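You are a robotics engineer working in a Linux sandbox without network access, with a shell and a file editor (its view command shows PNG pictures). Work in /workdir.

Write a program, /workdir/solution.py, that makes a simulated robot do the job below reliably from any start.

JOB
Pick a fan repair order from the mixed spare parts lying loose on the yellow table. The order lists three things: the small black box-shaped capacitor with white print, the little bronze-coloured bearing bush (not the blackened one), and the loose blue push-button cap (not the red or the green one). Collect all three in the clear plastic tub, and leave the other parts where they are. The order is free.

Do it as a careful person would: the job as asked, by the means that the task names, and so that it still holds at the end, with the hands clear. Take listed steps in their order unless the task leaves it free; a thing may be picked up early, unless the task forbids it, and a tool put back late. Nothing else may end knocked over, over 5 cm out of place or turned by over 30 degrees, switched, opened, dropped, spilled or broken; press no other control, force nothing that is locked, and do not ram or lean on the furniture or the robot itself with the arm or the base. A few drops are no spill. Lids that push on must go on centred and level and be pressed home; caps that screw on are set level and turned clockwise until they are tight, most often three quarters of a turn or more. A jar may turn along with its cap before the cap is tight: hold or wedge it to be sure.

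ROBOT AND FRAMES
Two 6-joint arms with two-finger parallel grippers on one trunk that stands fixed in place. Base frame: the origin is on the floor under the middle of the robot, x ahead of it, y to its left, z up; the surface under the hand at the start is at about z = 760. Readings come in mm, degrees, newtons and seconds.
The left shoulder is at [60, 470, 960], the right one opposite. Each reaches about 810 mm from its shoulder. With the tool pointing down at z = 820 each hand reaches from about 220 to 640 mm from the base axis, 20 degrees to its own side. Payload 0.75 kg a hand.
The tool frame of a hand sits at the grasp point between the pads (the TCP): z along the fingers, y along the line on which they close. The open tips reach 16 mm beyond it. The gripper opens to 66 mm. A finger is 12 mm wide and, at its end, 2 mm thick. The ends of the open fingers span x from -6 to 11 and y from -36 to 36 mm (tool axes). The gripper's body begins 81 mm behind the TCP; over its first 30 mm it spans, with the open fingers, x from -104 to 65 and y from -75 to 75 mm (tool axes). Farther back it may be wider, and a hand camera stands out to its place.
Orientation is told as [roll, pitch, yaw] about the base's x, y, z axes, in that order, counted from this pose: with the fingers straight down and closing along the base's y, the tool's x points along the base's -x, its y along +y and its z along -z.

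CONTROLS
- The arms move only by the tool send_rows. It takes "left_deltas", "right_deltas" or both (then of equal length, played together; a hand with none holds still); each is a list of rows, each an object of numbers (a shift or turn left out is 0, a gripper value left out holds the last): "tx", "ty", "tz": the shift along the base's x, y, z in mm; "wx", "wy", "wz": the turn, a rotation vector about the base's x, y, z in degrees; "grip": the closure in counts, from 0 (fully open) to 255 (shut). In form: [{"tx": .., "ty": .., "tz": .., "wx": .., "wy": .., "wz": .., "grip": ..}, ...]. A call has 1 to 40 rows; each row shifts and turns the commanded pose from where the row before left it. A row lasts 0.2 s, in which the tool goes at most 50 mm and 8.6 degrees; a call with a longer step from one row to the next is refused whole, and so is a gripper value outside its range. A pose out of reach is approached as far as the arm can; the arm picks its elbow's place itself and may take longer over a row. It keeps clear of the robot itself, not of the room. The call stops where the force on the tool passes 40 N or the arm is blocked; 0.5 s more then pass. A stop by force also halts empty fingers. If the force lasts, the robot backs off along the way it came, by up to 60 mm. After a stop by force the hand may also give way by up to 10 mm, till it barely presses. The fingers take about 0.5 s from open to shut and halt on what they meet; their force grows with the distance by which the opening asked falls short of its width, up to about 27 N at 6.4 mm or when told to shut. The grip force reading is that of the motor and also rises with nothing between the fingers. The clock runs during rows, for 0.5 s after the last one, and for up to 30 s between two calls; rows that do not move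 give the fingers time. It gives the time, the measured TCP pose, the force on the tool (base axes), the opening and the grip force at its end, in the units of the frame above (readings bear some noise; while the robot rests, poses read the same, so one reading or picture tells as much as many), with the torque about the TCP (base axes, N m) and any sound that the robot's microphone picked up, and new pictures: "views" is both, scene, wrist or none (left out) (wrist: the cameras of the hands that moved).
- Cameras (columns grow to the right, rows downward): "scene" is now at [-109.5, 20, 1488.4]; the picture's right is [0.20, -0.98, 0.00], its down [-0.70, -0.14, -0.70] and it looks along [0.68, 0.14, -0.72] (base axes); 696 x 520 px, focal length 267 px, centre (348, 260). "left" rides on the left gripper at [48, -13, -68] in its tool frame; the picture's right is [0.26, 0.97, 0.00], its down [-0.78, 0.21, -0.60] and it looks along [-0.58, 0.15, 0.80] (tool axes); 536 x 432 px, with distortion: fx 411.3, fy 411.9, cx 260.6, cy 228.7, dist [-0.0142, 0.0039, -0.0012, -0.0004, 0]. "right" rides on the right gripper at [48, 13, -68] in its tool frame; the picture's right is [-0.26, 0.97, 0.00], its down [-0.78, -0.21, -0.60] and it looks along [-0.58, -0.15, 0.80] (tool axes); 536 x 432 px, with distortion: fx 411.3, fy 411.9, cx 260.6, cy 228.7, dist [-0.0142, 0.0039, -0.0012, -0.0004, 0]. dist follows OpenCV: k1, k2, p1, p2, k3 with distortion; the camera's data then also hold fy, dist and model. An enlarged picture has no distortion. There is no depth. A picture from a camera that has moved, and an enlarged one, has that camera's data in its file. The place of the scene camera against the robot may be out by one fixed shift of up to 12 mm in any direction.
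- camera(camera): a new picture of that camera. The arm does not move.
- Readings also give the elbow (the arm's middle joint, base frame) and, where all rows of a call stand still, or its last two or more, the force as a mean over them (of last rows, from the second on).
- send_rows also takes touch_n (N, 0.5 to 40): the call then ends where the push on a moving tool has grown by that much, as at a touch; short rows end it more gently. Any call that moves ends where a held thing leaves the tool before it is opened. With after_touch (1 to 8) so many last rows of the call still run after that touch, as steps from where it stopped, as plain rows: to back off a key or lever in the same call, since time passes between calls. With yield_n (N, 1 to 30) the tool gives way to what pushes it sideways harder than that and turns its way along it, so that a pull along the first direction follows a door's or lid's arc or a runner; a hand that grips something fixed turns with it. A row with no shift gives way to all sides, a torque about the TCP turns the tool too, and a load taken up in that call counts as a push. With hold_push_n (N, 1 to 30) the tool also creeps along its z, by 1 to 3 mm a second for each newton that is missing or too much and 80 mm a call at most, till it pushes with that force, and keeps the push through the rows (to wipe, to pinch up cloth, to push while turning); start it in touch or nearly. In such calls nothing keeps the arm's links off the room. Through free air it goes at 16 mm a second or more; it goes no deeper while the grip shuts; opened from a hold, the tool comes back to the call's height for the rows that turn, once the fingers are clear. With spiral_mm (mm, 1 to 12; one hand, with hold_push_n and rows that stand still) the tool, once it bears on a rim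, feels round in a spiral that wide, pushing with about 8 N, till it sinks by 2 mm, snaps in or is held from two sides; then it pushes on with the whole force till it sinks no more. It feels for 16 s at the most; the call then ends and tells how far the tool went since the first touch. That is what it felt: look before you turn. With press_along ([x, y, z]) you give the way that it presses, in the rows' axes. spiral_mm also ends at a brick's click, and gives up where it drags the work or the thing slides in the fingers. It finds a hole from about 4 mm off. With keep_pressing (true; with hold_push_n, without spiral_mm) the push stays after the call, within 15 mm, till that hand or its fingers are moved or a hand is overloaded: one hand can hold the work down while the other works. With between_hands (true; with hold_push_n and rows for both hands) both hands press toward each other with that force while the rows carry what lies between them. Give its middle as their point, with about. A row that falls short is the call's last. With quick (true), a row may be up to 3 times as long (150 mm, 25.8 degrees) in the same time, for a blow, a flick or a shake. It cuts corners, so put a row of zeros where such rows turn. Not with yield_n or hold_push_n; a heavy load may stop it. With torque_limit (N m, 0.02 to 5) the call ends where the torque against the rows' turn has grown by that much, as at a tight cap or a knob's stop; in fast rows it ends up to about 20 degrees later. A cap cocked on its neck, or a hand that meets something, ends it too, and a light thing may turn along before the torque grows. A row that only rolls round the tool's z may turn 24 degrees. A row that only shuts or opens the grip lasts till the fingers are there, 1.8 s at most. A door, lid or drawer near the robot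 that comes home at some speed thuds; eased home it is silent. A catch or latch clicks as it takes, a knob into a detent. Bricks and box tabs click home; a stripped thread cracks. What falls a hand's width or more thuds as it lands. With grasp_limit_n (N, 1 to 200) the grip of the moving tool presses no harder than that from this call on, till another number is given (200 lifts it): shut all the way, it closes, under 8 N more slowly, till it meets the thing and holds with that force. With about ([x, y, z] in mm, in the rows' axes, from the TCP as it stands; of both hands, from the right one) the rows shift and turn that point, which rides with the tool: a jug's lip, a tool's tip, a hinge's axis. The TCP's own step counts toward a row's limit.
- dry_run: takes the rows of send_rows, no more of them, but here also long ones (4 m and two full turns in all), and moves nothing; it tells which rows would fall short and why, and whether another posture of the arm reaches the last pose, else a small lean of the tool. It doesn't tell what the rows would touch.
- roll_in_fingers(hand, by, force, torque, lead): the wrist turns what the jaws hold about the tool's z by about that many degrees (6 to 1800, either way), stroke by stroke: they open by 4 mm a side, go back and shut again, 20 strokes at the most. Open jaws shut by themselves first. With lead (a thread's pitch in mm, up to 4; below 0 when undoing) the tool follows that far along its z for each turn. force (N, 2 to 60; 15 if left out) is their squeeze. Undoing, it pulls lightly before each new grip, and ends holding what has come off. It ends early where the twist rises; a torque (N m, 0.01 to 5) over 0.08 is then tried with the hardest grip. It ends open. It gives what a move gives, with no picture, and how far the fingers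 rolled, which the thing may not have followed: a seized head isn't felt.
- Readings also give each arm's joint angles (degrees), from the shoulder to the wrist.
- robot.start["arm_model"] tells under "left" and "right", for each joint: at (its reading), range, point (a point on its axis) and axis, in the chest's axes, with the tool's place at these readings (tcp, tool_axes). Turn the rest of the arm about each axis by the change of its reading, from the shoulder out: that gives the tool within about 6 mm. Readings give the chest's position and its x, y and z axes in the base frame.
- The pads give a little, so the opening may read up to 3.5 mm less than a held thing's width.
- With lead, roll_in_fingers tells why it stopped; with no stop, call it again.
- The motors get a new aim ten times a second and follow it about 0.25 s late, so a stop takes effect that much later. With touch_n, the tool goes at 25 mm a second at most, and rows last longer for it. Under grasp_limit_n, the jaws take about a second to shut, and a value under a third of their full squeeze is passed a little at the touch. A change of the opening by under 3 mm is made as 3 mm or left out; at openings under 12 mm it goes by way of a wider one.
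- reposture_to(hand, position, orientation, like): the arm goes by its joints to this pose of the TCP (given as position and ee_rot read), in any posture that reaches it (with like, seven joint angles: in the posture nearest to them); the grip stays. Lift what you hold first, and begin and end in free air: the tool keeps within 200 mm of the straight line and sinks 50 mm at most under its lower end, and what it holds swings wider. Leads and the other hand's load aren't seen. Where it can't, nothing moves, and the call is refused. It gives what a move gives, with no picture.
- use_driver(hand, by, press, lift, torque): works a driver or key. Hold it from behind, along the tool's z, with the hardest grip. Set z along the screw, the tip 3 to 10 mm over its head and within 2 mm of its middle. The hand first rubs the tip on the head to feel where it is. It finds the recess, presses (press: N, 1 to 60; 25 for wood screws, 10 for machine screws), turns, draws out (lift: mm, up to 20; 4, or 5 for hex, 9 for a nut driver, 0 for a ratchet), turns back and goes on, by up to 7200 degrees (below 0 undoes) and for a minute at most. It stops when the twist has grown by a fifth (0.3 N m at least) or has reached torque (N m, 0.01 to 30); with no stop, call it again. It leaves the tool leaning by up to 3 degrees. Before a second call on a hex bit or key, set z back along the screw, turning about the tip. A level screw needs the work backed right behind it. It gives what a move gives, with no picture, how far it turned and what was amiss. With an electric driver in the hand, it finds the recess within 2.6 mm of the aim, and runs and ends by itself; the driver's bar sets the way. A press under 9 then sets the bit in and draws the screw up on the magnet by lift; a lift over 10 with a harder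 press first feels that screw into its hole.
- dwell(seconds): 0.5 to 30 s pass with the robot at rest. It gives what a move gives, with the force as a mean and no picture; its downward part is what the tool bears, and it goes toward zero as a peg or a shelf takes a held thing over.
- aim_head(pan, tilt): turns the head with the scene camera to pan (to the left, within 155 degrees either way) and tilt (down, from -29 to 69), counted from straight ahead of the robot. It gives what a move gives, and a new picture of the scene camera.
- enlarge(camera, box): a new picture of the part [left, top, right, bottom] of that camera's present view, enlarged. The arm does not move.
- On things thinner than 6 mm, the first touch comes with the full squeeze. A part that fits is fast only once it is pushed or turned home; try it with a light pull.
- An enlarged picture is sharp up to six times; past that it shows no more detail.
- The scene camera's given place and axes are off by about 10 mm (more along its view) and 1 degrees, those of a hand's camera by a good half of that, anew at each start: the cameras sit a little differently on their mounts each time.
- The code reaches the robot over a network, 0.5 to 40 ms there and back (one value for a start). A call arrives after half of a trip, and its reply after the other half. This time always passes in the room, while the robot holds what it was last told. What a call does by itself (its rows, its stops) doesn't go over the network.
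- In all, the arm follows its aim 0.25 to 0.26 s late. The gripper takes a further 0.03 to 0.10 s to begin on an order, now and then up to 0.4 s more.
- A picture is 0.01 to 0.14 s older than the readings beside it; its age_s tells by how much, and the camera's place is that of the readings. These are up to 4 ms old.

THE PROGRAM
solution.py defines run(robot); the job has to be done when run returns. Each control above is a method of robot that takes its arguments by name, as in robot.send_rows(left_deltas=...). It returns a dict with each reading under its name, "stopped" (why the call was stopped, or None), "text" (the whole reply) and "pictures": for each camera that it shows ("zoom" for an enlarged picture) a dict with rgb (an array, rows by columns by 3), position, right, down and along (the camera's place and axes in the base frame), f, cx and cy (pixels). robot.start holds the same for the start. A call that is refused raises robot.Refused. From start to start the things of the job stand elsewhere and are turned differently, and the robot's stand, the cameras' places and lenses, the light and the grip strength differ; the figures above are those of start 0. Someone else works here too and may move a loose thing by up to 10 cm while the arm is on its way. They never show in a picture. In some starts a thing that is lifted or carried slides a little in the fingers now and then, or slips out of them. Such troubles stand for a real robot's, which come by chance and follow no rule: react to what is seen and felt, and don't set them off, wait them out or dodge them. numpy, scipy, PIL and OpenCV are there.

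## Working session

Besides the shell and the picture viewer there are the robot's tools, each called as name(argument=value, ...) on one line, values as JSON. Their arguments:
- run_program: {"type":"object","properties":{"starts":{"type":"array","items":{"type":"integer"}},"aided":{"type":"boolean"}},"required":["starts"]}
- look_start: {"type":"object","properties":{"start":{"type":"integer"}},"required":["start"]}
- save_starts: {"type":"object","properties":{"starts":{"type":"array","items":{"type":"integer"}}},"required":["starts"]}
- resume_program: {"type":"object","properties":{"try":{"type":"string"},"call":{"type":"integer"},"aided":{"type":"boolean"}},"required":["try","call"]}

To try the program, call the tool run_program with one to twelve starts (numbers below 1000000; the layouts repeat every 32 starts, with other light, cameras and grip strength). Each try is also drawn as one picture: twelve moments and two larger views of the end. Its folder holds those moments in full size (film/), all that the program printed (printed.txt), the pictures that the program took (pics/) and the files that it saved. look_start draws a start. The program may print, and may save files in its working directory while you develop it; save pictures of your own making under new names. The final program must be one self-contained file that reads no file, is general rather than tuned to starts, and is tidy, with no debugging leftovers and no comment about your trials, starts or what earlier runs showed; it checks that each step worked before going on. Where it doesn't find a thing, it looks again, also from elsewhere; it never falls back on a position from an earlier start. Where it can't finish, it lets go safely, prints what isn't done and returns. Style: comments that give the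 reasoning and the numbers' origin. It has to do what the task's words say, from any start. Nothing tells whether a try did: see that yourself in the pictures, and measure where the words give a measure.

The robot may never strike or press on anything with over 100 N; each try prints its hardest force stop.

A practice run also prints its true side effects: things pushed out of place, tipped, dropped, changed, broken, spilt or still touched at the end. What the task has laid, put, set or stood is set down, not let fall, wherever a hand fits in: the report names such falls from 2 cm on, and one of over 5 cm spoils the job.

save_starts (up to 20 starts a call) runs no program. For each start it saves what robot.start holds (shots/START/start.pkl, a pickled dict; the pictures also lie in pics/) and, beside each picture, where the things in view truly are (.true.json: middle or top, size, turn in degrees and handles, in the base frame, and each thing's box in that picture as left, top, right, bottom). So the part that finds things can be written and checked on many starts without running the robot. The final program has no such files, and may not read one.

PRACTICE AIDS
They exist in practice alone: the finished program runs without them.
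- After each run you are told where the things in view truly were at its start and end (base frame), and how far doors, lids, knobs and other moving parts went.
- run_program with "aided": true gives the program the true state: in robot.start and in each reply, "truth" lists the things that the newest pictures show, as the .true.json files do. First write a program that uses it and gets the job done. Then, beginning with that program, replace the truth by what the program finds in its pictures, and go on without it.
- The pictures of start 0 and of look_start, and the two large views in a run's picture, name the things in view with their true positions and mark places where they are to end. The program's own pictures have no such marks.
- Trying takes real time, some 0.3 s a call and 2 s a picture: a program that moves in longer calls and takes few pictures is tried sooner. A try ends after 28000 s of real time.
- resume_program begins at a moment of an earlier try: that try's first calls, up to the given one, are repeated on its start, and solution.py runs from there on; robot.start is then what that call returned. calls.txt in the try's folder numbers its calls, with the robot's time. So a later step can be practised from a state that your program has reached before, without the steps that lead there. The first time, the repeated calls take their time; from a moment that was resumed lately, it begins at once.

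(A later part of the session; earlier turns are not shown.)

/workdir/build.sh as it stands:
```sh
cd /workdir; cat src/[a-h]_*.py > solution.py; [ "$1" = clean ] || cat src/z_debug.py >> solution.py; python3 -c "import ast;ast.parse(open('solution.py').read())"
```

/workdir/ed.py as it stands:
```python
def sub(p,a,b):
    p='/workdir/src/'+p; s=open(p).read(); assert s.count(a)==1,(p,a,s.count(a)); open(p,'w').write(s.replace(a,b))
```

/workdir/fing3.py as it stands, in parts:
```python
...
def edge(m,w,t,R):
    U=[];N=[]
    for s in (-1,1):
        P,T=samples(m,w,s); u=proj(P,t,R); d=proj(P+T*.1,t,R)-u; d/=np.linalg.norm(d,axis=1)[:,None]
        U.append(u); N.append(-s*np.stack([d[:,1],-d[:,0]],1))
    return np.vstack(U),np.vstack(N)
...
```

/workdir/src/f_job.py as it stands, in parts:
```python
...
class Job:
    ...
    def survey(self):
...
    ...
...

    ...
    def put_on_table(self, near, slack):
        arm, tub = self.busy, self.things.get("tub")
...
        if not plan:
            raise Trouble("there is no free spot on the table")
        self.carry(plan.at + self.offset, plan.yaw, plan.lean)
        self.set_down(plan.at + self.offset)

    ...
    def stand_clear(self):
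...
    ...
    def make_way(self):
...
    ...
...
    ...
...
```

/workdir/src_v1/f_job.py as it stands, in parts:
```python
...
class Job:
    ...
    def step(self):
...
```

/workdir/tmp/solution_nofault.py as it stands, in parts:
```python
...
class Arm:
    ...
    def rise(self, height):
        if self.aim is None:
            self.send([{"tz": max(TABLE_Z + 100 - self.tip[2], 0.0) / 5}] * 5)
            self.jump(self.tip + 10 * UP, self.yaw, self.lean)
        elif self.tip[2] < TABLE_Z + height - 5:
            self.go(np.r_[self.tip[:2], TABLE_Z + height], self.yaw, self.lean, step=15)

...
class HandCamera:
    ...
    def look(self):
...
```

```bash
        """A spot on the tub's floor, by choice near one of its ends, to leave room for the other parts.

        Where a leaning hand does not fit in that far, it lets go 13 mm higher, which is a fall of under 2 cm. The last
        resort is 34 mm, about the rim's height.
        """
        spots = [(placed(np.array([x, y, drop]), tub.at, tub.yaw), 0.1 * (56 - abs(y)) + cost)
                 for x in range(-32, 33, 8) for y in range(-56, 57, 8) for drop, cost in ((0, 0), (13, 26), (34, 120))]
        return self.set_down(arm, spots, width, 12)

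    def onto_table(self, arm, tub, width, edge, near, slack):
        """A spot within `slack` of `near`, or nearly. It is aimed at blind, so it wants 40 mm of room and 75 to the edge."""
        spots = [np.array([x, y, TABLE_Z]) for x in np.arange(edge + 75, 540, 15) for y in range(-510, 400, 15)]
        spots = [(at, 0.1 * max(0.0, apart(at, near) - slack)) for at in spots if not (tub and inside(tub, at, 25))]
        return self.set_down(arm, spots, width, 40)
EOF
cat > src/f_job.py <<'EOF'


# ---------------------------------------------------------------------------------------------------------------
# The job
# ---------------------------------------------------------------------------------------------------------------

ORDER = ("capacitor", "bronze bush", "blue cap")  # the biggest goes first, while the tub is empty
CARRY = 58.0  # the fingertips' height on their way: the tub's 40, and 18 for sag and for a part that hangs low
SQUEEZE_N = 15.0  # ample for parts of a few grams, and too little to harm the plastic cap
RELAY_COST = 25.0  # for putting a part down on the table for the other arm, in the units of Plan.cost
ROUNDS = 20  # four to seven do the job; the rest are for mishaps


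def hover(plan, goal, height):
    """A place from which the goal is in view: the fingers leave the camera free about 17 degrees off their axis."""
    back = max(0.0, height - 25) * (np.tan(np.radians(plan.lean)) + 0.3)
    return goal + height * UP - back * heading(plan.yaw)


class Job:
    def __init__(self, robot):
        self.robot = robot
        self.arms = [Arm(robot, side) for side in ("left", "right")]
        self.cameras = {arm: HandCamera(robot, arm) for arm in self.arms}
        # Tilted by 52 degrees, the head looks at the middle of the arms' reach.
        self.scene = View(robot.aim_head(pan=0, tilt=52)["pictures"]["scene"])
        self.edge = front_edge(self.scene)
        self.things = {}  # by name, placed as the head camera sees them
        self.clutter = np.zeros((0, 4))  # posts on all else that is not bare table
        self.offset = np.zeros(3)  # from the head camera's places to the arms', up to 25 mm; renewed at each grip
        self.busy = None  # the arm that is over the table
        self.held = None  # the name of the part in its fingers
        self.plan = None  # what it is trying to do
        self.failed = []  # plans that have come to nothing
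        self.picks, self.relays = Counter(), Counter()  # how often each part was tried, and handed over

    # Looking

    def tile(self, y):
        """An enlarged view of a strip of the table, 480 mm wide and as deep as the arms reach."""
        corners = np.array(list(product((190, 700), (y - 240, y + 240), (TABLE_Z, TABLE_Z + 40))))
        pixels = self.scene.project(corners)
        box = np.clip([pixels.min(axis=0), pixels.max(axis=0)], 0, self.scene.rgb.shape[1::-1]).ravel()
        return View(self.robot.enlarge(camera="scene", box=box.astype(int).tolist())["pictures"]["zoom"])

    def doubted(self, thing):
        """Each grasp that has failed at a place makes it less likely that the part is really there."""
        failures = sum(apart(plan.at, thing.at) < 12 for plan in self.failed if not plan.load)
        return replace(thing, match=thing.match - 0.06 * failures)

    def recognise(self, views):
        found = [thing for view in views for thing in find_things(view) if thing.at[0] > self.edge - 15]
        things = told_apart(map(self.doubted, found))
        tub = find_tub(views, np.array([450, -100, TABLE_Z]), 400, range(0, 180, 4), cell=2)
        tub = find_tub(views, tub.at, 6, tub.yaw + np.arange(-3, 4), cell=1)
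        if tub.match > 0.33:
            things["tub"] = tub
        return things

    def survey(self):
        """Finds everything anew. The strips overlap by more than the tub's length and span both arms' reach."""
        views = [self.tile(y) for y in (-400, -100, 200)]
        self.things = self.recognise(views)
        if self.held:
            return  # an arm is still in the picture, and would pass for clutter
        if self.unseen():
            self.search()
        grid = table_grid(np.s_[190:760:10], np.s_[-650:451:10])
        known = sum(sample(grown(view.table, 5), view.project(grid)) for view in views) > 0
        for thing in self.things.values():
            known |= apart(grid, thing.at) < (110 if thing.name == "tub" else thing.shape.size.sum() / 2)
        # The height of unknown things cannot be seen; they are taken as 30 mm, a little over the tallest part.
        self.clutter = np.array([(x, y, 0, 30) for x, y, _ in grid[~known]]).reshape(-1, 4)

    def search(self):
        """Looks with the hand cameras for what the head camera misses: first over the tub, then all over the table."""
        tub = self.things.get("tub")
        spots = [np.array([x, y, TABLE_Z]) for y in (-30, -260, -500, 220) for x in (300, 430, 560)]
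        for spot in ([tub.at + self.offset] if tub else []) + spots:
            arm = min(self.arms, key=lambda arm: apart(spot, arm.shoulder))
            if arm is not self.busy:
                self.stand_clear()
            # From 170 mm up the camera's free view is 50 mm ahead of the fingers; beyond its reach the hand leans.
            self.busy, yaw, away = arm, bearing(arm, spot), apart(spot, arm.shoulder) - 50
            reach = np.clip(away, 220, 530)
            arm.go(np.r_[arm.shoulder[:2], TABLE_Z + 170] + reach * heading(yaw), yaw,
                   np.degrees(np.arctan2(away - reach, 200)), step=45)
            seen = self.recognise([self.cameras[arm].look()])
            shift = tub.at - seen["tub"].at if tub and "tub" in seen else -self.offset
            for name in self.unseen() & seen.keys():
                self.things[name] = replace(seen[name], at=seen[name].at + shift)
            if not self.unseen():
                break
        self.stand_clear()

    def unseen(self):
        return {*ORDER, "tub"} - self.things.keys()

    def collected(self, name):
        return {name, "tub"} <= self.things.keys() and inside(self.things["tub"], self.things[name].at)

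    def missing(self):
        return [name for name in ORDER if not self.collected(name)]

    def identify(self, name):
        """Makes sure from close by which part this is and how it lies. Gives its place for the arm."""
        thing = self.things[name]
        seen = told_apart(find_things(self.cameras[self.busy].look())).get(name)
        if not seen or apart(seen.at, thing.at + self.offset) > 45:  # the cameras disagree by less than that
            raise Trouble(f"the {name} is not where it was")
        # If it stands taller than the head camera took it, it is that much nearer along that camera's line of sight.
        pixel = self.scene.project(thing.at + thing.shape.size[2] / 2 * UP)
        thing.at = np.r_[self.scene.on_plane(pixel, TABLE_Z + seen.shape.size[2] / 2)[:2], TABLE_Z]
        thing.shape, thing.yaw = seen.shape, seen.yaw
        return seen.at

    def sight(self, name, expected, within):
        near = [thing for thing in find_things(self.cameras[self.busy].look(), [name])
                if thing.shape is self.things[name].shape and apart(thing.at, expected) < within]
        if not near:
            raise Trouble(f"the {name} is not where it was")
        return max(near, key=lambda thing: thing.match).at

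    def sight_tub(self):
        """From the tub's surveyed place to its place for the arm. So near, only an eighth of its lines need show."""
        tub = self.things["tub"]
        seen = find_tub([self.cameras[self.busy].look()], tub.at + self.offset, 130, tub.yaw + np.arange(-6, 7, 2),
                        rises=range(-9, 10, 3), least=0.12)
        if seen.match < 0.4 or apart(seen.at, tub.at + self.offset) > 30:
            raise Trouble("the tub is not where it was")
        return (seen.at - tub.at) * [1, 1, 0]

    def check_surroundings(self, name):
        """Someone may have moved things since the survey. The arm hides much now, so only plain sightings count."""
        views, tub = [self.tile(self.plan.at[1])], self.things["tub"]
        unmoved = find_tub(views, tub.at, 3, [tub.yaw], cell=1).match
        for other, thing in self.recognise(views).items():
            if other != name and thing.match > (max(0.42, unmoved + 0.15) if other == "tub" else 0.85):
                self.things[other] = thing
        if room(self.plan.hand_points(), self.planner(name).posts) < -2:
            raise Trouble(f"something has been put beside the {name}")

    # Planning

    def planner(self, name):
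        posts, loose = [self.clutter], [np.zeros((0, 4))]
        for other in self.things.keys() - {name}:
            (loose if other in ORDER and self.collected(other) else posts).append(posts_of(self.things[other]))
        return Planner(np.vstack(posts), np.vstack(loose), self.failed)

    def plan_delivery(self, name, width):
        """For each arm: its way into the tub, or None where the other arm had better take over; and the cost."""
        plans = [self.planner(name).into_tub(arm, self.things["tub"], width) for arm in self.arms]
        costs = [plan.cost if plan else np.inf for plan in plans]
        if min(costs) == np.inf:
            raise Trouble("neither hand has room in the tub")
        relay = RELAY_COST * (1 + self.relays[name])  # so that no part is handed over again and again
        return {arm: (plan, cost) if cost <= other + relay else (None, other + relay)
                for arm, plan, cost, other in zip(self.arms, plans, costs, costs[::-1])}

    # Handling

    def pick(self, name):
        """Comes down in stages, with a new look at each, then grips the part and lifts it."""
        thing = self.things[name]
        self.picks[name] += 1
        delivery = self.plan_delivery(name, thing.shape.size[0] - 2)  # the pads give by up to 2 mm
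        plans = filter(None, [self.planner(name).grasp(arm, thing) for arm in self.arms])
        plan = self.plan = min(plans, key=lambda plan: plan.cost + delivery[plan.arm][1], default=None)
        if not plan:
            raise Trouble(f"neither hand can get at the {name}")
        arm = self.busy = plan.arm
        arm.go(hover(plan, plan.at + self.offset, 125), plan.yaw, plan.lean, step=45)
        arm.go(hover(plan, plan.at + self.offset, 90), plan.yaw, plan.lean)
        at = self.identify(name)
        plan = self.planner(name).grasp(arm, thing)
        if not plan:
            raise Trouble(f"there is no room for the fingers round the {name}")
        self.plan, ahead = plan, plan.at - thing.at
        arm.open_to(plan.opening)
        arm.go(hover(plan, at + ahead, 55), plan.yaw, plan.lean)  # still over everything on the table
        at = self.sight(name, at, 15)
        self.check_surroundings(name)
        arm.go(at + ahead + (thing.shape.size[2] + 10) * UP, plan.yaw, plan.lean, step=15)
        for _ in range(3):
            at = self.sight(name, at, 12)
            miss = apart(at + ahead, arm.tip)
            arm.align(at + ahead)
            if miss < 4:  # a correction this small needs no further look
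                break
        self.offset = at - thing.at
        # The table is felt within 14 mm of where it is read; a stop over 8 mm up is on something else.
        if not arm.lower(at + ahead - 14 * UP) or arm.tip[2] > TABLE_Z + 8:
            raise Trouble(f"the fingers did not come down on the table beside the {name}")
        self.grip(name)
        arm.rise(CARRY)

    def grip(self, name):
        arm = self.busy
        arm.send([{"grip": 255}], grasp_limit_n=SQUEEZE_N)
        if not self.holding() or arm.width > self.plan.opening - 4:
            arm.open_to(self.plan.opening)
            raise Trouble(f"the fingers did not close on the {name}")
        self.held = name

    def holding(self):
        return self.busy.width > 6  # the thinnest part is 11 mm

    def carry(self, at, yaw, lean):
        arm = self.busy
        # A leaning hand sags more and has its camera lower.
        arm.go(np.r_[at[:2], TABLE_Z + CARRY + 4 + 0.2 * max(lean, arm.lean)], yaw, lean)
        if not self.holding():
            raise Trouble(f"the {self.held} has slipped out")

    def deliver(self):
        """Sets the held part down in the tub, or else within the other arm's easy reach of 520 mm."""
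        arm = self.busy
        plan = self.plan = self.plan_delivery(self.held, arm.width)[arm][0] if "tub" in self.things else None
        if not plan:
            self.relays[self.held] += 1
            self.put_on_table(next(other.shoulder for other in self.arms if other is not arm), 520)
            return
        goal = plan.at + self.offset
        for _ in range(3):
            self.carry(goal, plan.yaw, plan.lean)
            goal = plan.at + self.sight_tub()
            if apart(goal, arm.tip) < 6:  # near enough to creep the rest
                break
        self.set_down(goal)

    def put_on_table(self, near, slack):
        arm, tub = self.busy, self.things.get("tub")
        plan = self.plan = self.planner(self.held).onto_table(arm, tub, arm.width, self.edge, near, slack)
        if not plan:
            raise Trouble("there is no free spot on the table")
        self.carry(plan.at + self.offset, plan.yaw, plan.lean)
        self.set_down(plan.at + self.offset)

    def set_down(self, goal):
        """Lowers the part until it rests, or to the planned height over the tub's 4 mm floor, and lets go."""
        arm = self.busy
        arm.align(goal)
        hanging = goal[2] > TABLE_Z + 1
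        touched = arm.lower(goal + (4 if hanging else -14) * UP)
        # Up to 28 mm the part rests on the floor or on another part; higher up, the hand has met the rim.
        if not (touched or hanging) or arm.tip[2] > max(TABLE_Z + 28, goal[2] + 8):
            raise Trouble(f"the {self.held} did not come down on a floor")
        arm.open_to(arm.width + RELEASE)
        self.held = None

    def stand_clear(self):
        """Parks the empty hands: straight up out of the things, then rising on toward the side."""
        for arm in self.arms:
            if arm is self.busy:
                arm.rise(CARRY)
                arm.go(np.r_[(0.7 * arm.tip + 0.3 * arm.home)[:2], TABLE_Z + 170], arm.yaw, min(arm.lean, 25), step=45)
                arm.go(arm.home, 0, 0, step=45)
            if arm is self.busy or arm.aim is None:
                arm.jump(arm.home)  # an absolute pose, so that the rows' small errors do not add up
                arm.open_to(66)
        self.busy = None

    def make_way(self):
        """Clears the head camera's view. A part still in hand is held low over bare table, 280 mm to the side."""
        arm = self.busy
        if not (self.held and self.holding()):
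            self.held = None
            self.stand_clear()
            return
        arm.rise(CARRY)
        aside = np.array([400, arm.tip[1] + 280 * arm.outward, TABLE_Z])
        plan = self.planner(self.held).onto_table(arm, None, arm.width, self.edge, aside, 0)
        if plan:
            self.carry(plan.at + self.offset, plan.yaw, plan.lean)

    def advance(self):
        """One round: surveys the table, and moves one part unless the job is done. Tells whether it is."""
        self.plan = None
        self.make_way()
        self.survey()
        if not self.held:
            if not self.missing():
                return True
            names = [name for name in self.missing() if name in self.things]
            if not names or "tub" not in self.things:
                raise Trouble("cannot see the " + " and the ".join(sorted(self.unseen())))
            self.pick(min(names, key=lambda name: self.picks[name] // 4))  # after four tries, the next has its turn
        self.deliver()
        return False

    def let_go(self):
        """Puts down what is still held and parks the hands."""
        if self.held and self.holding():
            self.busy.rise(CARRY)
            self.put_on_table(self.busy.tip, 0)
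        self.held = None
        self.stand_clear()


def run(robot):
    job = Job(robot)
    for _ in range(ROUNDS):
        try:
            if job.advance():
                print("All three parts are in the tub.")
                return
        except Trouble as trouble:
            print("Looking again:", trouble)
            if job.plan:
                job.failed.append(job.plan)
    for _ in range(3):
        try:
            job.let_go()
            job.survey()
            break
        except Trouble as trouble:
            print("While letting go:", trouble)
    missing = job.missing()
    print("Not done; not seen in the tub: " + ", ".join(missing) if missing else "All three parts are in the tub.")
EOF
sh build.sh clean; awk 'length>120{print FILENAME": "FNR": "length}' src/[a-f]_*.py; python3 -m pyflakes solution.py 2>&1 | head; wc solution.py; sh build.sh; python3 t16.py tmp/s2.pkl tmp/s1.pkl; python3 t5.py | head -32 | cut -c1-140
```

```text
src/e_plan.py: 138: 125
python3.13: No module named pyflakes
 1096  7555 57131 solution.py
 0 d=608 | r l 0 r45 > l15 r10 s50 z 0 c14 | l l 0 r30 > l30 r10 s10 z 0 c13 | r l 0 r50 > l30 r11 s 5 z 0 c22 2.8
 1 d=669 | r l 0 r27 > l35 r 8 s50 z13 c58 | l l 0 r18 > l20 r 6 s22 z 0 c40 2.7
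 2 d=684 | r l 0 r50 > l45 r 9 s50 z 0 c24 | l l 0 r36 > l40 r 7 s 7 z 0 c30 | l l 0 r34 > l25 r 7 s12 z13 c51 2.7
 3 d=471 | r l 0 r11 > l 0 r13 s50 z 0 c 5 | l l 0 r23 R l 0 r13 s10 z 0 c 3 | r l 0 r34 > l 0 r13 s 2 z 0 c14 2.0
 4 d=603 | r l 0 r50 > l10 r10 s50 z 0 c10 | r l14 r14 > l30 r13 s10 z 0 c10 | r l14 r21 > l25 r10 s 4 z 0 c16 3.2
 5 d=541 | r l 0 r15 > l 0 r13 s50 z 0 c 4 | r l25 r22 > l10 r12 s 7 z 0 c 5 | r l 7 r14 > l10 r 9 s 8 z 0 c 8 2.1
 6 d=516 | r l 0 r16 > l 0 r11 s50 z 0 c 4 | r l30 r15 > l 0 r11 s36 z 0 c 2 | r l 0 r44 > l 0 r16 s10 z 0 c 3 0.7
 7 d=609 | r l 0 r35 > l15 r10 s50 z 0 c 9 | l l 0 r50 > l20 r 7 s18 z 0 c27 | r l 7 r25 > l25 r10 s 2 z 0 c28 3.2
 8 d=583 | r l 0 r50 > l 5 r12 s50 z 0 c 5 | r l14 r50 > l10 r11 s 7 z 0 c 6 1.3
 9 d=677 | r l 7 r26 > l40 r 4 s50 z 0 c48 | l l25 r16 > l30 r 7 s 3 z 0 c43 | l l14 r50 > l30 r 9 s 2 z13 c60 2.8
10 d=519 | r l 0 r18 > l 0 r13 s50 z 0 c 4 | l l 0 r23 > l25 r 9 s13 z 0 c14 | r l 0 r15 > l 0 r11 s 7 z 0 c 4 1.6
11 d=642 | r l 0 r16 > l25 r10 s50 z 0 c14 | l l 0 r11 > l25 r11 s 5 z 0 c12 | l l 0 r36 > l15 r 9 s 1 z 0 c28 2.6
12 d=499 | r l 0 r50 > l 0 r13 s50 z 0 c 5 | r l30 r14 > l 0 r15 s11 z 0 c 3 | r l 0 r42 > l 0 r11 s 2 z 0 c14 1.4
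13 d=637 | r l 0 r48 R l15 r 7 s50 z 0 c17 | l l 0 r50 > l30 r13 s13 z 0 c17 1.3
14 d=618 | r l 0 r33 > l15 r 8 s50 z 0 c12 | l l 7 r19 > l35 r 8 s10 z 0 c20 | r l20 r50 > l30 r13 s 4 z 0 c22 2.5
15 d=543 | r l 0 r31 > l 0 r12 s50 z 0 c 4 | r l30 r12 > l 5 r14 s 7 z 0 c 4 | r l 0 r13 > l10 r 9 s 5 z 0 c11 2.2
16 d=656 | r l 0 r21 > l20 r 7 s50 z 0 c25 | l l 0 r43 > l45 r 9 s 8 z 0 c25 | l l 0 r50 > l20 r 7 s 9 z 0 c42 3.3
17 d=647 | r l 0 r29 > l20 r 7 s50 z 0 c37 | l l 0 r50 > l20 r 7 s 5 z 0 c24 | l l 0 r50 > l15 r 6 s 2 z 0 c40 4.2
18 d=609 | r l 0 r44 > l15 r 8 s50 z 0 c15 | l l 0 r15 > l10 r12 s11 z 0 c 7 | l l 0 r35 > l20 r 9 s 8 z 0 c13 2.2
19 d=555 | r l 0 r28 > l 0 r 9 s50 z 0 c 7 | r l35 r26 > l10 r12 s18 z 0 c 4 | r l14 r50 > l 5 r12 s 7 z 0 c 6 0.7
20 d=510 | r l 0 r50 > l 0 r14 s50 z 0 c 4 | r l30 r17 > l 5 r10 s 7 z 0 c 6 | r l 7 r19 > l 0 r 9 s 7 z 0 c 7 1.1
21 d=610 | r l 0 r21 R l15 r 9 s50 z 0 c11 | l l 0 r50 > l30 r13 s 7 z 0 c12 | l l 0 r18 > l25 r10 s 0 z 0 c31 3.5
22 d=508 | r l 0 r27 > l 0 r14 s50 z 0 c 4 | l l 0 r32 R l15 r11 s 9 z 0 c 6 | r l 0 r18 > l10 r 9 s 8 z 0 c 8 2.3
23 d=623 | r l 0 r40 R l15 r10 s50 z 0 c12 | l l 0 r19 > l30 r10 s 8 z 0 c17 | l l 0 r50 > l20 r 7 s 6 z 0 c35 3.3
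24 d=512 | r l 0 r29 > l 0 r13 s50 z 0 c 5 | l l 0 r14 > l25 r 9 s13 z 0 c17 | r l 7 r11 > l20 r10 s 7 z 0 c 7 2.1
25 d=571 | r l 0 r38 > l 5 r12 s50 z 0 c 5 | r l 7 r31 > l15 r10 s 8 z 0 c 7 | r l 0 r36 > l10 r10 s 9 z 0 c 7 1.9
26 d=595 | r l 0 r36 > l10 r11 s50 z 0 c 7 | r l 0 r50 > l25 r12 s10 z 0 c 9 1.5
27 d=573 | r l 0 r37 > l 5 r13 s50 z 0 c 5 | r l30 r13 > l15 r10 s 8 z 0 c 7 1.1
28 d=619 | r l 0 r 9 > l15 r10 s50 z 0 c13 | l l 0 r16 R l30 r11 s10 z 0 c17 | l l 0 r29 R l30 r10 s 1 z 0 c31 2.9
29 d=583 | r l 0 r27 > l 5 r12 s50 z 0 c 6 | r l20 r50 > l20 r13 s12 z 0 c 7 | r l 0 r38 > l20 r 9 s 5 z 0 c16 2.9
30 d=673 | r l 0 r50 > l50 r 9 s50 z 0 c31 | l l 0 r29 > l20 r 5 s 5 z 0 c34 | l l 0 r25 > l20 r 8 s 4 z13 c48 2.3
31 d=608 | r l 0 r16 > l15 r10 s50 z 0 c 9 | l l 0 r16 > l15 r 9 s17 z 0 c10 | l l 0 r50 > l15 r10 s 2 z 0 c28 2.5
```

```bash
cd /workdir && python3 - <<'EOF'
from ed import sub
sub('e_plan.py','''"""A spot within `slack` of `near`, or nearly. It is aimed at blind, so it wants 40 mm of room and 75 to the edge."""''',
'''"""A spot within about `slack` of `near`. It is aimed at blind, so it wants 40 mm of room and 75 to the edge."""''')
sub('f_job.py','''    def let_go(self):
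        """Puts down what is still held and parks the hands."""
        if self.held and self.holding():
            self.busy.rise(CARRY)
            self.put_on_table(self.busy.tip, 0)
        self.held = None
        self.stand_clear()


def run(robot):
    job = Job(robot)
    for _ in range(ROUNDS):
        try:
            if job.advance():
                print("All three parts are in the tub.")
                return
        except Trouble as trouble:
            print("Looking again:", trouble)
            if job.plan:
                job.failed.append(job.plan)
    for _ in range(3):
        try:
            job.let_go()
            job.survey()
            break
        except Trouble as trouble:
            print("While letting go:", trouble)
    missing = job.missing()
    print("Not done; not seen in the tub: " + ", ".join(missing) if missing else "All three parts are in the tub.")
''','''    def let_go(self):
        """Puts down what is still held, parks the hands and takes a last look."""
        if self.held and self.holding():
            self.busy.rise(CARRY)
            self.put_on_table(self.busy.tip, 0)
        self.held = None
        self.stand_clear()
        self.survey()
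        return True

    def repeat(self, step, times):
        """Runs a step until it tells that it is done, and learns from each plan that fails on the way."""
        for _ in range(times):
            self.plan = None
            try:
                if step():
                    return True
            except Trouble as trouble:
                print("Looking again:", trouble)
                if self.plan:
                    self.failed.append(self.plan)
        return False


def run(robot):
    job = Job(robot)
    if not job.repeat(job.advance, ROUNDS):
        job.repeat(job.let_go, 3)
    if job.missing():
        print("Not done. Not seen in the tub:", ", ".join(job.missing()))
    else:
        print("All three parts are in the tub.")
''')
sub('f_job.py','''        self.plan = None
        self.make_way()
''','''        self.make_way()
''')
EOF
sh build.sh clean; awk 'length>120{print FILENAME": "FNR": "length}' src/[a-f]_*.py; sh build.sh; cp solution.py tmp/solution_nofault.py; cat fault_slip.py >> solution.py
```

```text
(no output)
```

run_program(starts=[3,9,13,17,6], aided=true)

```text
start 3: the program ran to its end; ended at 857 s after 816 calls; force stops 0; side effects: none; picture: runs/015_start3/film.png
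truly, at the start (base frame, mm): run capacitor middle [305.0, -164.0, 767.0], turned 156.0 degrees; parts tub middle [416.0, -161.0, 780.0], turned 177.0 degrees; bronze bearing bush middle [354.0, 175.0, 765.0], turned -167.0 degrees; spare key cap middle [312.0, -21.0, 769.0], turned -157.0 degrees; blackened worn bush middle [275.0, 130.0, 765.0], turned -90.0 degrees; guard nut middle [430.0, 150.0, 766.0], turned -90.0 degrees; spare key cap middle [255.0, -170.0, 769.0], turned -90.0 degrees; spare key cap middle [395.0, -290.0, 769.0], turned -90.0 degrees; spinner knob middle [390.0, -400.0, 773.0], turned -90.0 degrees
truly, at the end (base frame, mm): run capacitor middle [306.0, -141.0, 778.0], turned 119.0 degrees; parts tub middle [418.0, -159.0, 780.0], turned 177.0 degrees; spare key cap middle [417.0, -181.0, 773.0], turned -124.0 degrees; spinner knob middle [390.0, -400.0, 773.0], turned -90.0 degrees; spare key cap middle [395.0, -290.0, 769.0], turned -90.0 degrees; socket switch middle [544.0, 322.0, 794.0], turned to -12.0 degrees (shut -12.0, open 12.0); spare key cap middle [255.0, -170.0, 769.0], turned -90.0 degrees; guard nut middle [430.0, 150.0, 766.0], turned -90.0 degrees; blackened worn bush middle [275.0, 130.0, 765.0], turned -90.0 degrees; ring clasp middle [585.0, -605.0, 764.0], turned to 50.0 degrees (shut 0.0, open 70.0)
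truly, parts that move: socket switch turns from -12 (shut) to 12 (open) degrees: -12 at the start, -12 to -12 on the way, -12 at the end; ring clasp turns from 0 (shut) to 70 (open) degrees: 50 at the start, 50 to 50 on the way, 50 at the end; tilt knob turns from -180 (shut) to 90 (open) degrees: -0 at the start, -0 to -0 on the way, -0 at the end; fan motor turns from -15 (shut) to 23 (open) degrees: 20.2 at the start, 20.2 to 20.2 on the way, 20.2 at the end; high speed button slides from 0 (shut) to 7 (open) mm: -0 at the start, -0 to -0 on the way, -0 at the end; left table drawer slides from 0 (shut) to 340 (open) mm: 0 at the start, 0 to 0 on the way, 0 at the end; off button slides from 0 (shut) to 7 (open) mm: -0 at the start, -0 to -0 on the way, -0 at the end; low speed button slides from 0 (shut) to 7 (open) mm: -0 at the start, -0 to -0 on the way, -0 at the end
Looking again: injected slip
Looking again: the capacitor is not where it was
Looking again: the capacitor is not where it was
Looking again: injected slip
Looking again: injected slip
Looking again: neither hand can get at the capacitor
Looking again: neither hand can get at the capacitor
Looking again: the capacitor is not where it was
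Looking again: neither hand can get at the capacitor
Looking again: cannot see the capacitor
Looking again: the capacitor is not where it was
Looking again: cannot see the capacitor
Looking again: cannot see the capacitor
Looking again: cannot see the capacitor
Looking again: the capacitor is not where it was
Looking again: cannot see the capacitor
Looking again: cannot see the capacitor
Looking again: cannot see the capacitor
Not done. Not seen in the tub: capacitor

start 9: the program ran to its end; ended at 285 s after 281 calls; force stops 0; side effects: none; picture: runs/015_start9/film.png
truly, at the start (base frame, mm): run capacitor middle [523.0, -162.0, 767.0], turned -91.0 degrees; parts tub middle [574.0, 29.0, 780.0], turned -44.0 degrees; bronze bearing bush middle [447.0, -23.0, 765.0], turned -61.0 degrees; spare key cap middle [390.0, -34.0, 769.0], turned 15.0 degrees; blackened worn bush middle [425.0, 180.0, 765.0], turned -90.0 degrees; spare key cap middle [405.0, -120.0, 769.0], turned -90.0 degrees; guard nut middle [580.0, 200.0, 766.0], turned -90.0 degrees; spare key cap middle [545.0, -240.0, 769.0], turned -90.0 degrees; spinner knob middle [540.0, -350.0, 773.0], turned -90.0 degrees; left table drawer middle [540.0, 165.0, 658.0], slid to 0.0 (shut 0.0, open 340.0)
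truly, at the end (base frame, mm): run capacitor middle [559.0, 18.0, 771.0], turned -127.0 degrees; parts tub middle [579.0, 36.0, 780.0], turned -45.0 degrees; bronze bearing bush middle [528.0, 11.0, 771.0], turned -35.0 degrees; spare key cap middle [600.0, 58.0, 771.0], turned 49.0 degrees; spinner knob middle [540.0, -350.0, 773.0], turned -90.0 degrees; blackened worn bush middle [425.0, 180.0, 765.0], turned -90.0 degrees; spare key cap middle [405.0, -120.0, 769.0], turned -90.0 degrees; guard nut middle [580.0, 200.0, 766.0], turned -90.0 degrees; right table drawer middle [540.0, -380.0, 658.0], slid to 0.0 (shut 0.0, open 340.0); socket switch middle [695.0, 372.0, 794.0], turned to -12.0 degrees (shut -12.0, open 12.0)
truly, parts that move: left table drawer slides from 0 (shut) to 340 (open) mm: 0 at the start, 0 to 0 on the way, 0 at the end; socket switch turns from -12 (shut) to 12 (open) degrees: -12 at the start, -12 to -12 on the way, -12 at the end; right table drawer slides from 0 (shut) to 340 (open) mm: 0 at the start, 0 to 0 on the way, 0 at the end; tilt knob turns from -180 (shut) to 90 (open) degrees: -0 at the start, -0 to -0 on the way, -0 at the end; high speed button slides from 0 (shut) to 7 (open) mm: -0 at the start, -0 to -0 on the way, -0 at the end; medium speed button slides from 0 (shut) to 7 (open) mm: -0 at the start, -0 to -0 on the way, -0 at the end; low speed button slides from 0 (shut) to 7 (open) mm: -0 at the start, -0 to -0 on the way, -0 at the end; off button slides from 0 (shut) to 7 (open) mm: -0 at the start, -0 to -0 on the way, -0 at the end
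Looking again: injected slip
Looking again: stopped in row 1 (right hand): the held thing left the tool; the commanded pose is now the measured one
Looking again: stopped in row 3 (right hand): the held thing left the tool; the commanded pose is now the measured one
Looking again: injected slip
Looking again: injected slip
All three parts are in the tub.

start 13: the program ran to its end; ended at 231 s after 225 calls; force stops 0; side effects: none; picture: runs/015_start13/film.png
truly, at the start (base frame, mm): run capacitor middle [348.0, -159.0, 767.0], turned 147.0 degrees; parts tub middle [530.0, 40.0, 780.0], turned 37.0 degrees; spare key cap middle [300.0, 10.0, 769.0], turned 148.0 degrees; spare key cap middle [355.0, -70.0, 769.0], turned -90.0 degrees; blackened worn bush middle [375.0, 230.0, 765.0], turned -90.0 degrees; spare key cap middle [495.0, -190.0, 769.0], turned -90.0 degrees; spinner knob middle [490.0, -300.0, 773.0], turned -90.0 degrees; guard nut middle [530.0, 250.0, 766.0], turned -90.0 degrees; left table drawer middle [490.0, 215.0, 658.0], slid to 0.0 (shut 0.0, open 340.0)
truly, at the end (base frame, mm): run capacitor middle [594.0, 23.0, 771.0], turned -131.0 degrees; parts tub middle [598.0, 6.0, 780.0], turned 38.0 degrees; bronze bearing bush middle [551.0, 38.0, 769.0], turned 4.0 degrees; spare key cap middle [300.0, 10.0, 769.0], turned 148.0 degrees; guard nut middle [530.0, 250.0, 766.0], turned -90.0 degrees; spare key cap middle [355.0, -70.0, 769.0], turned -90.0 degrees; left table drawer middle [490.0, 215.0, 658.0], slid to 0.0 (shut 0.0, open 340.0); spare key cap middle [495.0, -190.0, 769.0], turned -90.0 degrees; blackened worn bush middle [375.0, 230.0, 765.0], turned -90.0 degrees; spinner knob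 middle [490.0, -300.0, 773.0], turned -90.0 degrees; right table drawer middle [490.0, -330.0, 658.0], slid to 0.0 (shut 0.0, open 340.0); microfibre towel middle [843.0, -227.0, 773.0], its own corners [[876.0, -242.0, 763.0], [652.0, -279.0, 764.0], [874.0, -158.0, 790.0], [1029.0, -196.0, 774.0]], 56% lying open; socket switch middle [645.0, 422.0, 794.0], turned to -12.0 degrees (shut -12.0, open 12.0); motor shaft middle [913.0, -120.0, 889.0], turned to 0.0 degrees (shut 0.0, open 360.0); motor cover middle [936.0, -106.0, 859.0], turned -173.0 degrees; screwdriver middle [910.0, -228.0, 784.0], turned -92.0 degrees
truly, parts that move: left table drawer slides from 0 (shut) to 340 (open) mm: 0 at the start, 0 to 0 on the way, 0 at the end; socket switch turns from -12 (shut) to 12 (open) degrees: -12 at the start, -12 to -12 on the way, -12 at the end; right table drawer slides from 0 (shut) to 340 (open) mm: 0 at the start, 0 to 0 on the way, 0 at the end; ring clasp turns from 0 (shut) to 70 (open) degrees: 50 at the start, 50 to 50 on the way, 50 at the end; motor shaft turns from 0 (shut) to 360 (open) degrees: 0 at the start, 0 to 0 on the way, 0 at the end; fan motor turns from -15 (shut) to 23 (open) degrees: 20.2 at the start, 20.2 to 20.2 on the way, 20.2 at the end
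Looking again: stopped in row 5 (right hand): the held thing left the tool; the commanded pose is now the measured one
Looking again: the capacitor has slipped out
Looking again: the left arm cannot reach [572.  34. 827.]
Looking again: injected slip
Looking again: the left arm cannot reach [555.  37. 819.]
Looking again: the left arm cannot reach [555.  37. 819.]
Looking again: the left arm cannot reach [555.  37. 819.]
Looking again: the left arm cannot reach [555.  37. 819.]
Looking again: the left arm cannot reach [555.  37. 819.]
Looking again: the left arm cannot reach [555.  37. 819.]
Looking again: the left arm cannot reach [555.  37. 819.]
Looking again: the left arm cannot reach [555.  37. 819.]
Looking again: the left arm cannot reach [555.  37. 819.]
Looking again: the left arm cannot reach [555.  37. 819.]
Looking again: the left arm cannot reach [555.  37. 819.]
Looking again: the left arm cannot reach [555.  37. 819.]
Looking again: the left arm cannot reach [555.  37. 819.]
Looking again: the left arm cannot reach [555.  37. 819.]
Looking again: the left arm cannot reach [555.  37. 819.]
Looking again: the left arm cannot reach [555.  37. 819.]
Not done. Not seen in the tub: bronze bush, blue cap

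start 17: the program ran to its end; ended at 415 s after 424 calls; force stops 0; side effects: none; picture: runs/015_start17/film.png
truly, at the start (base frame, mm): run capacitor middle [359.0, -184.0, 767.0], turned 108.0 degrees; parts tub middle [510.0, 6.0, 780.0], turned -5.0 degrees; bronze bearing bush middle [386.0, 153.0, 765.0], turned 116.0 degrees; spare key cap middle [276.0, 106.0, 769.0], turned 154.0 degrees; spare key cap middle [445.0, -140.0, 769.0], turned -90.0 degrees; spare key cap middle [305.0, -20.0, 769.0], turned -90.0 degrees; blackened worn bush middle [325.0, 280.0, 765.0], turned -90.0 degrees; spinner knob middle [440.0, -250.0, 773.0], turned -90.0 degrees; guard nut middle [480.0, 300.0, 766.0], turned -90.0 degrees; left table drawer middle [440.0, 265.0, 658.0], slid to 0.0 (shut 0.0, open 340.0); right table drawer middle [440.0, -280.0, 658.0], slid to 0.0 (shut 0.0, open 340.0)
truly, at the end (base frame, mm): run capacitor middle [510.0, 84.0, 771.0], turned -106.0 degrees; parts tub middle [517.0, 68.0, 780.0], turned -3.0 degrees; bronze bearing bush middle [515.0, 16.0, 771.0], turned -160.0 degrees; spare key cap middle [523.0, 48.0, 771.0], turned 20.0 degrees; blackened worn bush middle [325.0, 280.0, 765.0], turned -90.0 degrees; spinner knob middle [440.0, -250.0, 773.0], turned -90.0 degrees; guard nut middle [480.0, 300.0, 766.0], turned -90.0 degrees; socket switch middle [595.0, 472.0, 794.0], turned to -12.0 degrees (shut -12.0, open 12.0); spare key cap middle [445.0, -141.0, 769.0], turned -89.0 degrees; right table drawer middle [440.0, -280.0, 658.0], slid to 0.0 (shut 0.0, open 340.0); left table drawer middle [440.0, 265.0, 658.0], slid to 0.0 (shut 0.0, open 340.0); ring clasp middle [635.0, -455.0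, 764.0], turned to 50.0 degrees (shut 0.0, open 70.0); spare key cap middle [305.0, -20.0, 769.0], turned -90.0 degrees
truly, parts that move: left table drawer slides from 0 (shut) to 340 (open) mm: 0 at the start, 0 to 0 on the way, 0 at the end; right table drawer slides from 0 (shut) to 340 (open) mm: 0 at the start, 0 to 0 on the way, 0 at the end; socket switch turns from -12 (shut) to 12 (open) degrees: -12 at the start, -12 to -12 on the way, -12 at the end; ring clasp turns from 0 (shut) to 70 (open) degrees: 50 at the start, 50 to 50 on the way, 50 at the end; fan motor turns from -15 (shut) to 23 (open) degrees: 20.2 at the start, 20.2 to 20.2 on the way, 20.2 at the end; tilt knob turns from -180 (shut) to 90 (open) degrees: -0 at the start, -0 to -0 on the way, -0 at the end
Looking again: injected slip
Looking again: injected slip
Looking again: injected slip
All three parts are in the tub.

start 6: the program ran to its end; ended at 298 s after 312 calls; force stops 0; side effects: none; picture: runs/015_start6/film.png
truly, at the start (base frame, mm): run capacitor middle [328.0, -176.0, 767.0], turned -18.0 degrees; parts tub middle [479.0, -168.0, 780.0], turned 152.0 degrees; bronze bearing bush middle [352.0, 119.0, 765.0], turned -5.0 degrees; spare key cap middle [386.0, -30.0, 769.0], turned -162.0 degrees; blackened worn bush middle [325.0, 80.0, 765.0], turned -90.0 degrees; spare key cap middle [305.0, -220.0, 769.0], turned -90.0 degrees; guard nut middle [480.0, 100.0, 766.0], turned -90.0 degrees; spare key cap middle [445.0, -340.0, 769.0], turned -90.0 degrees; left table drawer middle [440.0, 65.0, 658.0], slid to 0.0 (shut 0.0, open 340.0)
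truly, at the end (base frame, mm): run capacitor middle [500.0, -209.0, 771.0], turned 57.0 degrees; parts tub middle [487.0, -238.0, 780.0], turned 150.0 degrees; bronze bearing bush middle [463.0, -266.0, 771.0], turned 117.0 degrees; spare key cap middle [485.0, -247.0, 771.0], turned -62.0 degrees; spinner knob middle [440.0, -450.0, 773.0], turned -90.0 degrees; spare key cap middle [445.0, -340.0, 769.0], turned -90.0 degrees; spare key cap middle [305.0, -220.0, 769.0], turned -90.0 degrees; socket switch middle [595.0, 272.0, 794.0], turned to -12.0 degrees (shut -12.0, open 12.0); right table drawer middle [440.0, -480.0, 658.0], slid to 0.0 (shut 0.0, open 340.0); blackened worn bush middle [325.0, 80.0, 765.0], turned -90.0 degrees; guard nut middle [480.0, 100.0, 766.0], turned -90.0 degrees
truly, parts that move: left table drawer slides from 0 (shut) to 340 (open) mm: 0 at the start, 0 to 0 on the way, 0 at the end; socket switch turns from -12 (shut) to 12 (open) degrees: -12 at the start, -12 to -12 on the way, -12 at the end; right table drawer slides from 0 (shut) to 340 (open) mm: 0 at the start, 0 to 0 on the way, 0 at the end; tilt knob turns from -180 (shut) to 90 (open) degrees: -0 at the start, -0 to -0 on the way, -0 at the end
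Looking again: injected slip
Looking again: the tub is not where it was
Looking again: injected slip
Looking again: injected slip
All three parts are in the tub.
```

```bash
cd /workdir && sh build.sh && grep -c "injected" solution.py; grep -v '^      \.' runs/015_start13/log.txt | sed -n 9,200p | grep -E -B5 "TROUBLE" | sed -E "s/'(red|green|knob|guard|blacken)[^']*',? ?//g" | cut -c1-190 | head -40; grep -n -m2 -A14 "FAULT drop bronze" runs/015_start13/log.txt | cut -c1-190
```

```text
0
 r lower [ 346.6 -152.2  747. ] -> True [ 347.3 -152.   761.3] err [ 0.7  0.2 14.3] w55.2 sq0.3 F [-0.1  0.5  7.5]
   #8 ['capacit [ 346.8 -153.8] y146 m0.98']
  STAT touch capacitor z 761.3 lean -1 off [-1.8 -0.6] m0.98
  STAT width capacitor 36.5
 r go [ 348.7 -150.3  819. ] 55.8 -0.4 -> None [ 348.4 -150.9  818.7] err [-0.3 -0.6 -0.3] w12.0 sq0.0 F [ 1.9  2.8 -0.1]
!! TROUBLE pick stopped in row 5 (right hand): the held thing left the tool; the commanded pose is now the measured one
== make_way
 r jump [ 345.5 -154.3  858.1] 55.8 -2.0 -> None [ 343.9 -156.9  849.7] err [-1.6 -2.5 -8.4] w0.0 sq0.1 F [-2.2 -3.3 -1.3]
  plan right c0 at [ 404. -435.  761.] yaw 6 lean 0 open 9 room 50.0 loose 50.0
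 r go [ 375.8 -258.   822.6] 38.3 -2.0 -> None [ 376.1 -257.3  821.7] err [ 0.2  0.8 -0.9] w0.0 sq0.0 F [13.1 10.2 -4.6]
!! TROUBLE make_way the capacitor has slipped out
--
 l go [384.1   4.1 819. ] -142.2 -0.6 -> None [385.    5.1 812.7] err [ 0.9  1.  -6.3] w36.2 sq14.1 F [ 0.4 -0.7 -8.5]
== deliver
  plan left c26 at [531.9  45.9 761. ] yaw -42 lean 20 open 45 room 6.1 loose 50.0
  plan right c32 at [563.3  19.8 761. ] yaw 44 lean 45 open 45 room 7.0 loose 50.0
 l go [572.4  33.6 827. ] -42.0 20 -> None [385.    5.1 812.7] err [-187.4  -28.5  -14.3] w36.2 sq14.1 F [ 0.4 -0.7 -8.5]
!! TROUBLE deliver the left arm cannot reach [572.  34. 827.]
--
  plan right c58 at [565.4  -7.1 774. ] yaw 42 lean 35 open 23 room 6.4 loose 10.3
 l go [409.9  32.3 825.8] -55.9 14.0 -> None [410.1  32.6 825.2] err [ 0.2  0.2 -0.6] w13.9 sq14.3 F [-11.7  13.3   2.5]
FAULT drop bronze bush [410.1  32.6 825.2]
  STAT release bronze bush z 825.2 lean 14 plan z 774 
 l open_to 18.9 -> None [411.2  31.6 825.5] err  w18.7 sq0.1 F [ 6.5 -9.1  1.2]
!! TROUBLE deliver injected slip
251:FAULT drop bronze bush [410.1  32.6 825.2]
252-  STAT release bronze bush z 825.2 lean 14 plan z 774 
253-      . [411.2  31.6 825.5] w18.7 F [ 6.5 -9.1  1.2] lead [-0.1 -0.4 -0.3  0.1 -0.6 -0.2]
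254- l open_to 18.9 -> None [411.2  31.6 825.5] err  w18.7 sq0.1 F [ 6.5 -9.1  1.2]
255-      . [410.8  32.  824. ] w0.0 F [ 8.4 -9.5  0.2] lead [-0.1 -0.5 -0.6  0.3 -0.3 -0.3]
256-!! TROUBLE deliver injected slip
257-== make_way
258- l jump [408.1  34.4 846.7] -55.9 11.7 -> None [406.5  36.9 836.5] err [ -1.6   2.5 -10.2] w0.0 sq14.9 F [-3.3  4.6 -0.5]
259- l go [383.5 145.8 931. ] -55.9 10.8 -> None [382.8 145.4 930.8] err [-0.8 -0.5 -0.2] w0.0 sq14.7 F [ 11.9 -12.8  -1.1]
260- l go [330. 400. 990.] 0 0 -> None [329.2 399.5 989. ] err [-0.8 -0.5 -1. ] w0.0 sq15.5 F [13.4 -4.3  1. ]
261- l jump [330. 400. 990.] -> None [329.  400.2 989. ] err [-1.   0.2 -1. ] w0.0 sq14.9 F [-5.6  0.5 -0.5]
262-      . [329.2 400.3 988.8] w65.8 F [ 4.3 -3.   3.6] lead [ 0.   0.1 -0.3 -0.   0.2 -0.1]
263- l open_to 66 -> None [329.2 400.3 988.8] err  w65.8 sq0.0 F [ 4.3 -3.   3.6]
264-== survey
265-   rec #39 ['capacit [550.8  42.6] y51 m0.99', 'blue ca [263.8  22.8] y0 m0.96', 'knob [ 453.  -280.9] y0 m0.92', 'bronze  [383.2  25.1] y0 m0.88', 'guard n [481.6 260.6] y0 m0.88', 'red
```

```bash
cd /workdir && grep -B9 -A3 "left the tool" runs/015_start9/log.txt | sed -E "s/'(red|green|knob|guard|blacken)[^']*',? ?//g" | cut -c1-190
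```

```text
      . [543.7 -92.1 763.5] w34.1 F [-6.4 -5.3  3.3] lead [ 0.  -0.8 -0.5 -0.1  0.   0.1]
  STAT width capacitor 34.1
 r go [543.7 -92.1 819. ] 82.6 20.0 -> None [543.6 -92.6 819. ] err [-0.  -0.5 -0. ] w35.0 sq0.0 F [ 0.   0.5 -7.6]
== deliver
  plan left c24 at [566.6 -11.1 761. ] yaw -44 lean 45 open 44 room 9.2 loose 50.0
  plan right c52 at [566.4   0.2 761. ] yaw 43 lean 45 open 44 room 3.5 loose 50.0
== put_on_table [ 60.1 469.9 959.9] 520
  plan right c11 at [417.  75. 761.] yaw 57 lean 30 open 44 room 35.0 loose 50.0
 r go [415.1  96.5 829. ] 56.8 30 -> None [545.4 -91.6 822.5] err [ 130.3 -188.2   -6.5] w0.0 sq0.1 F [ 0.5  1.7 -0.9]
!! TROUBLE put_on_table stopped in row 1 (right hand): the held thing left the tool; the commanded pose is now the measured one
!! TROUBLE deliver stopped in row 1 (right hand): the held thing left the tool; the commanded pose is now the measured one
== make_way
 r jump [541.9 -93.7 850.8] 82.7 19.0 -> None [540.3 -96.8 836.3] err [ -1.6  -3.  -14.5] w0.0 sq0.1 F [12.7  6.6  2.3]
 r go [ 477.2 -187.7  931. ] 82.8 18.1 -> None [ 476.7 -186.6  929.3] err [-0.5  1.1 -1.7] w0.0 sq0.1 F [14.6  9.7 -1.4]
--
      . [569.2 -95.1 765.6] w61.1 F [-6.8 -5.8  7.8] lead [ 0.3  0.  -0.6  0.2 -0.4  0. ]
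      . [569.4 -95.  765.6] w61.4 F [-13.3  -9.6  10.6] lead [ 0.4  0.2 -0.5  0.1 -0.6  0.1]
      . [569.7 -93.  766.7] w60.8 F [-18.6 -10.4   4. ] lead [ 0.1 -0.8 -0.3  0.4 -0.5 -0.1]
 r lower [567.6 -93.5 747. ] -> True [569.7 -93.  766.7] err [ 2.1  0.5 19.7] w60.8 sq0.0 F [-18.6 -10.4   4. ]
   #24 ['capacit [568.3 -96.8] y86 m0.86', 'capacit [ 564.2 -111.6] y95 m0.64 ODD']
  STAT touch capacitor z 766.7 lean 34 off [-3.9  1.2] m0.86
      . [570.3 -91.8 767.6] w33.8 F [-15.7  -9.2   2.9] lead [ 0.1 -0.8 -0.1  0.2 -0.4 -0.1]
  STAT width capacitor 33.8
 r go [570.3 -91.8 819. ] 86.9 34.5 -> None [571.5 -92.4 789.5] err [  1.2  -0.5 -29.5] w26.0 sq14.4 F [-1.7 -1.5  1.4]
!! TROUBLE pick stopped in row 3 (right hand): the held thing left the tool; the commanded pose is now the measured one
== make_way
 r jump [569.  -93.7 849.1] 87.3 33.5 -> None [565.4 -97.2 829.7] err [ -3.6  -3.6 -19.4] w26.0 sq14.5 F [16.7  7.  -0.4]
  plan right c2 at [ 417. -375.  761.] yaw 15 lean 0 open 35 room 50.0 loose 50.0
```

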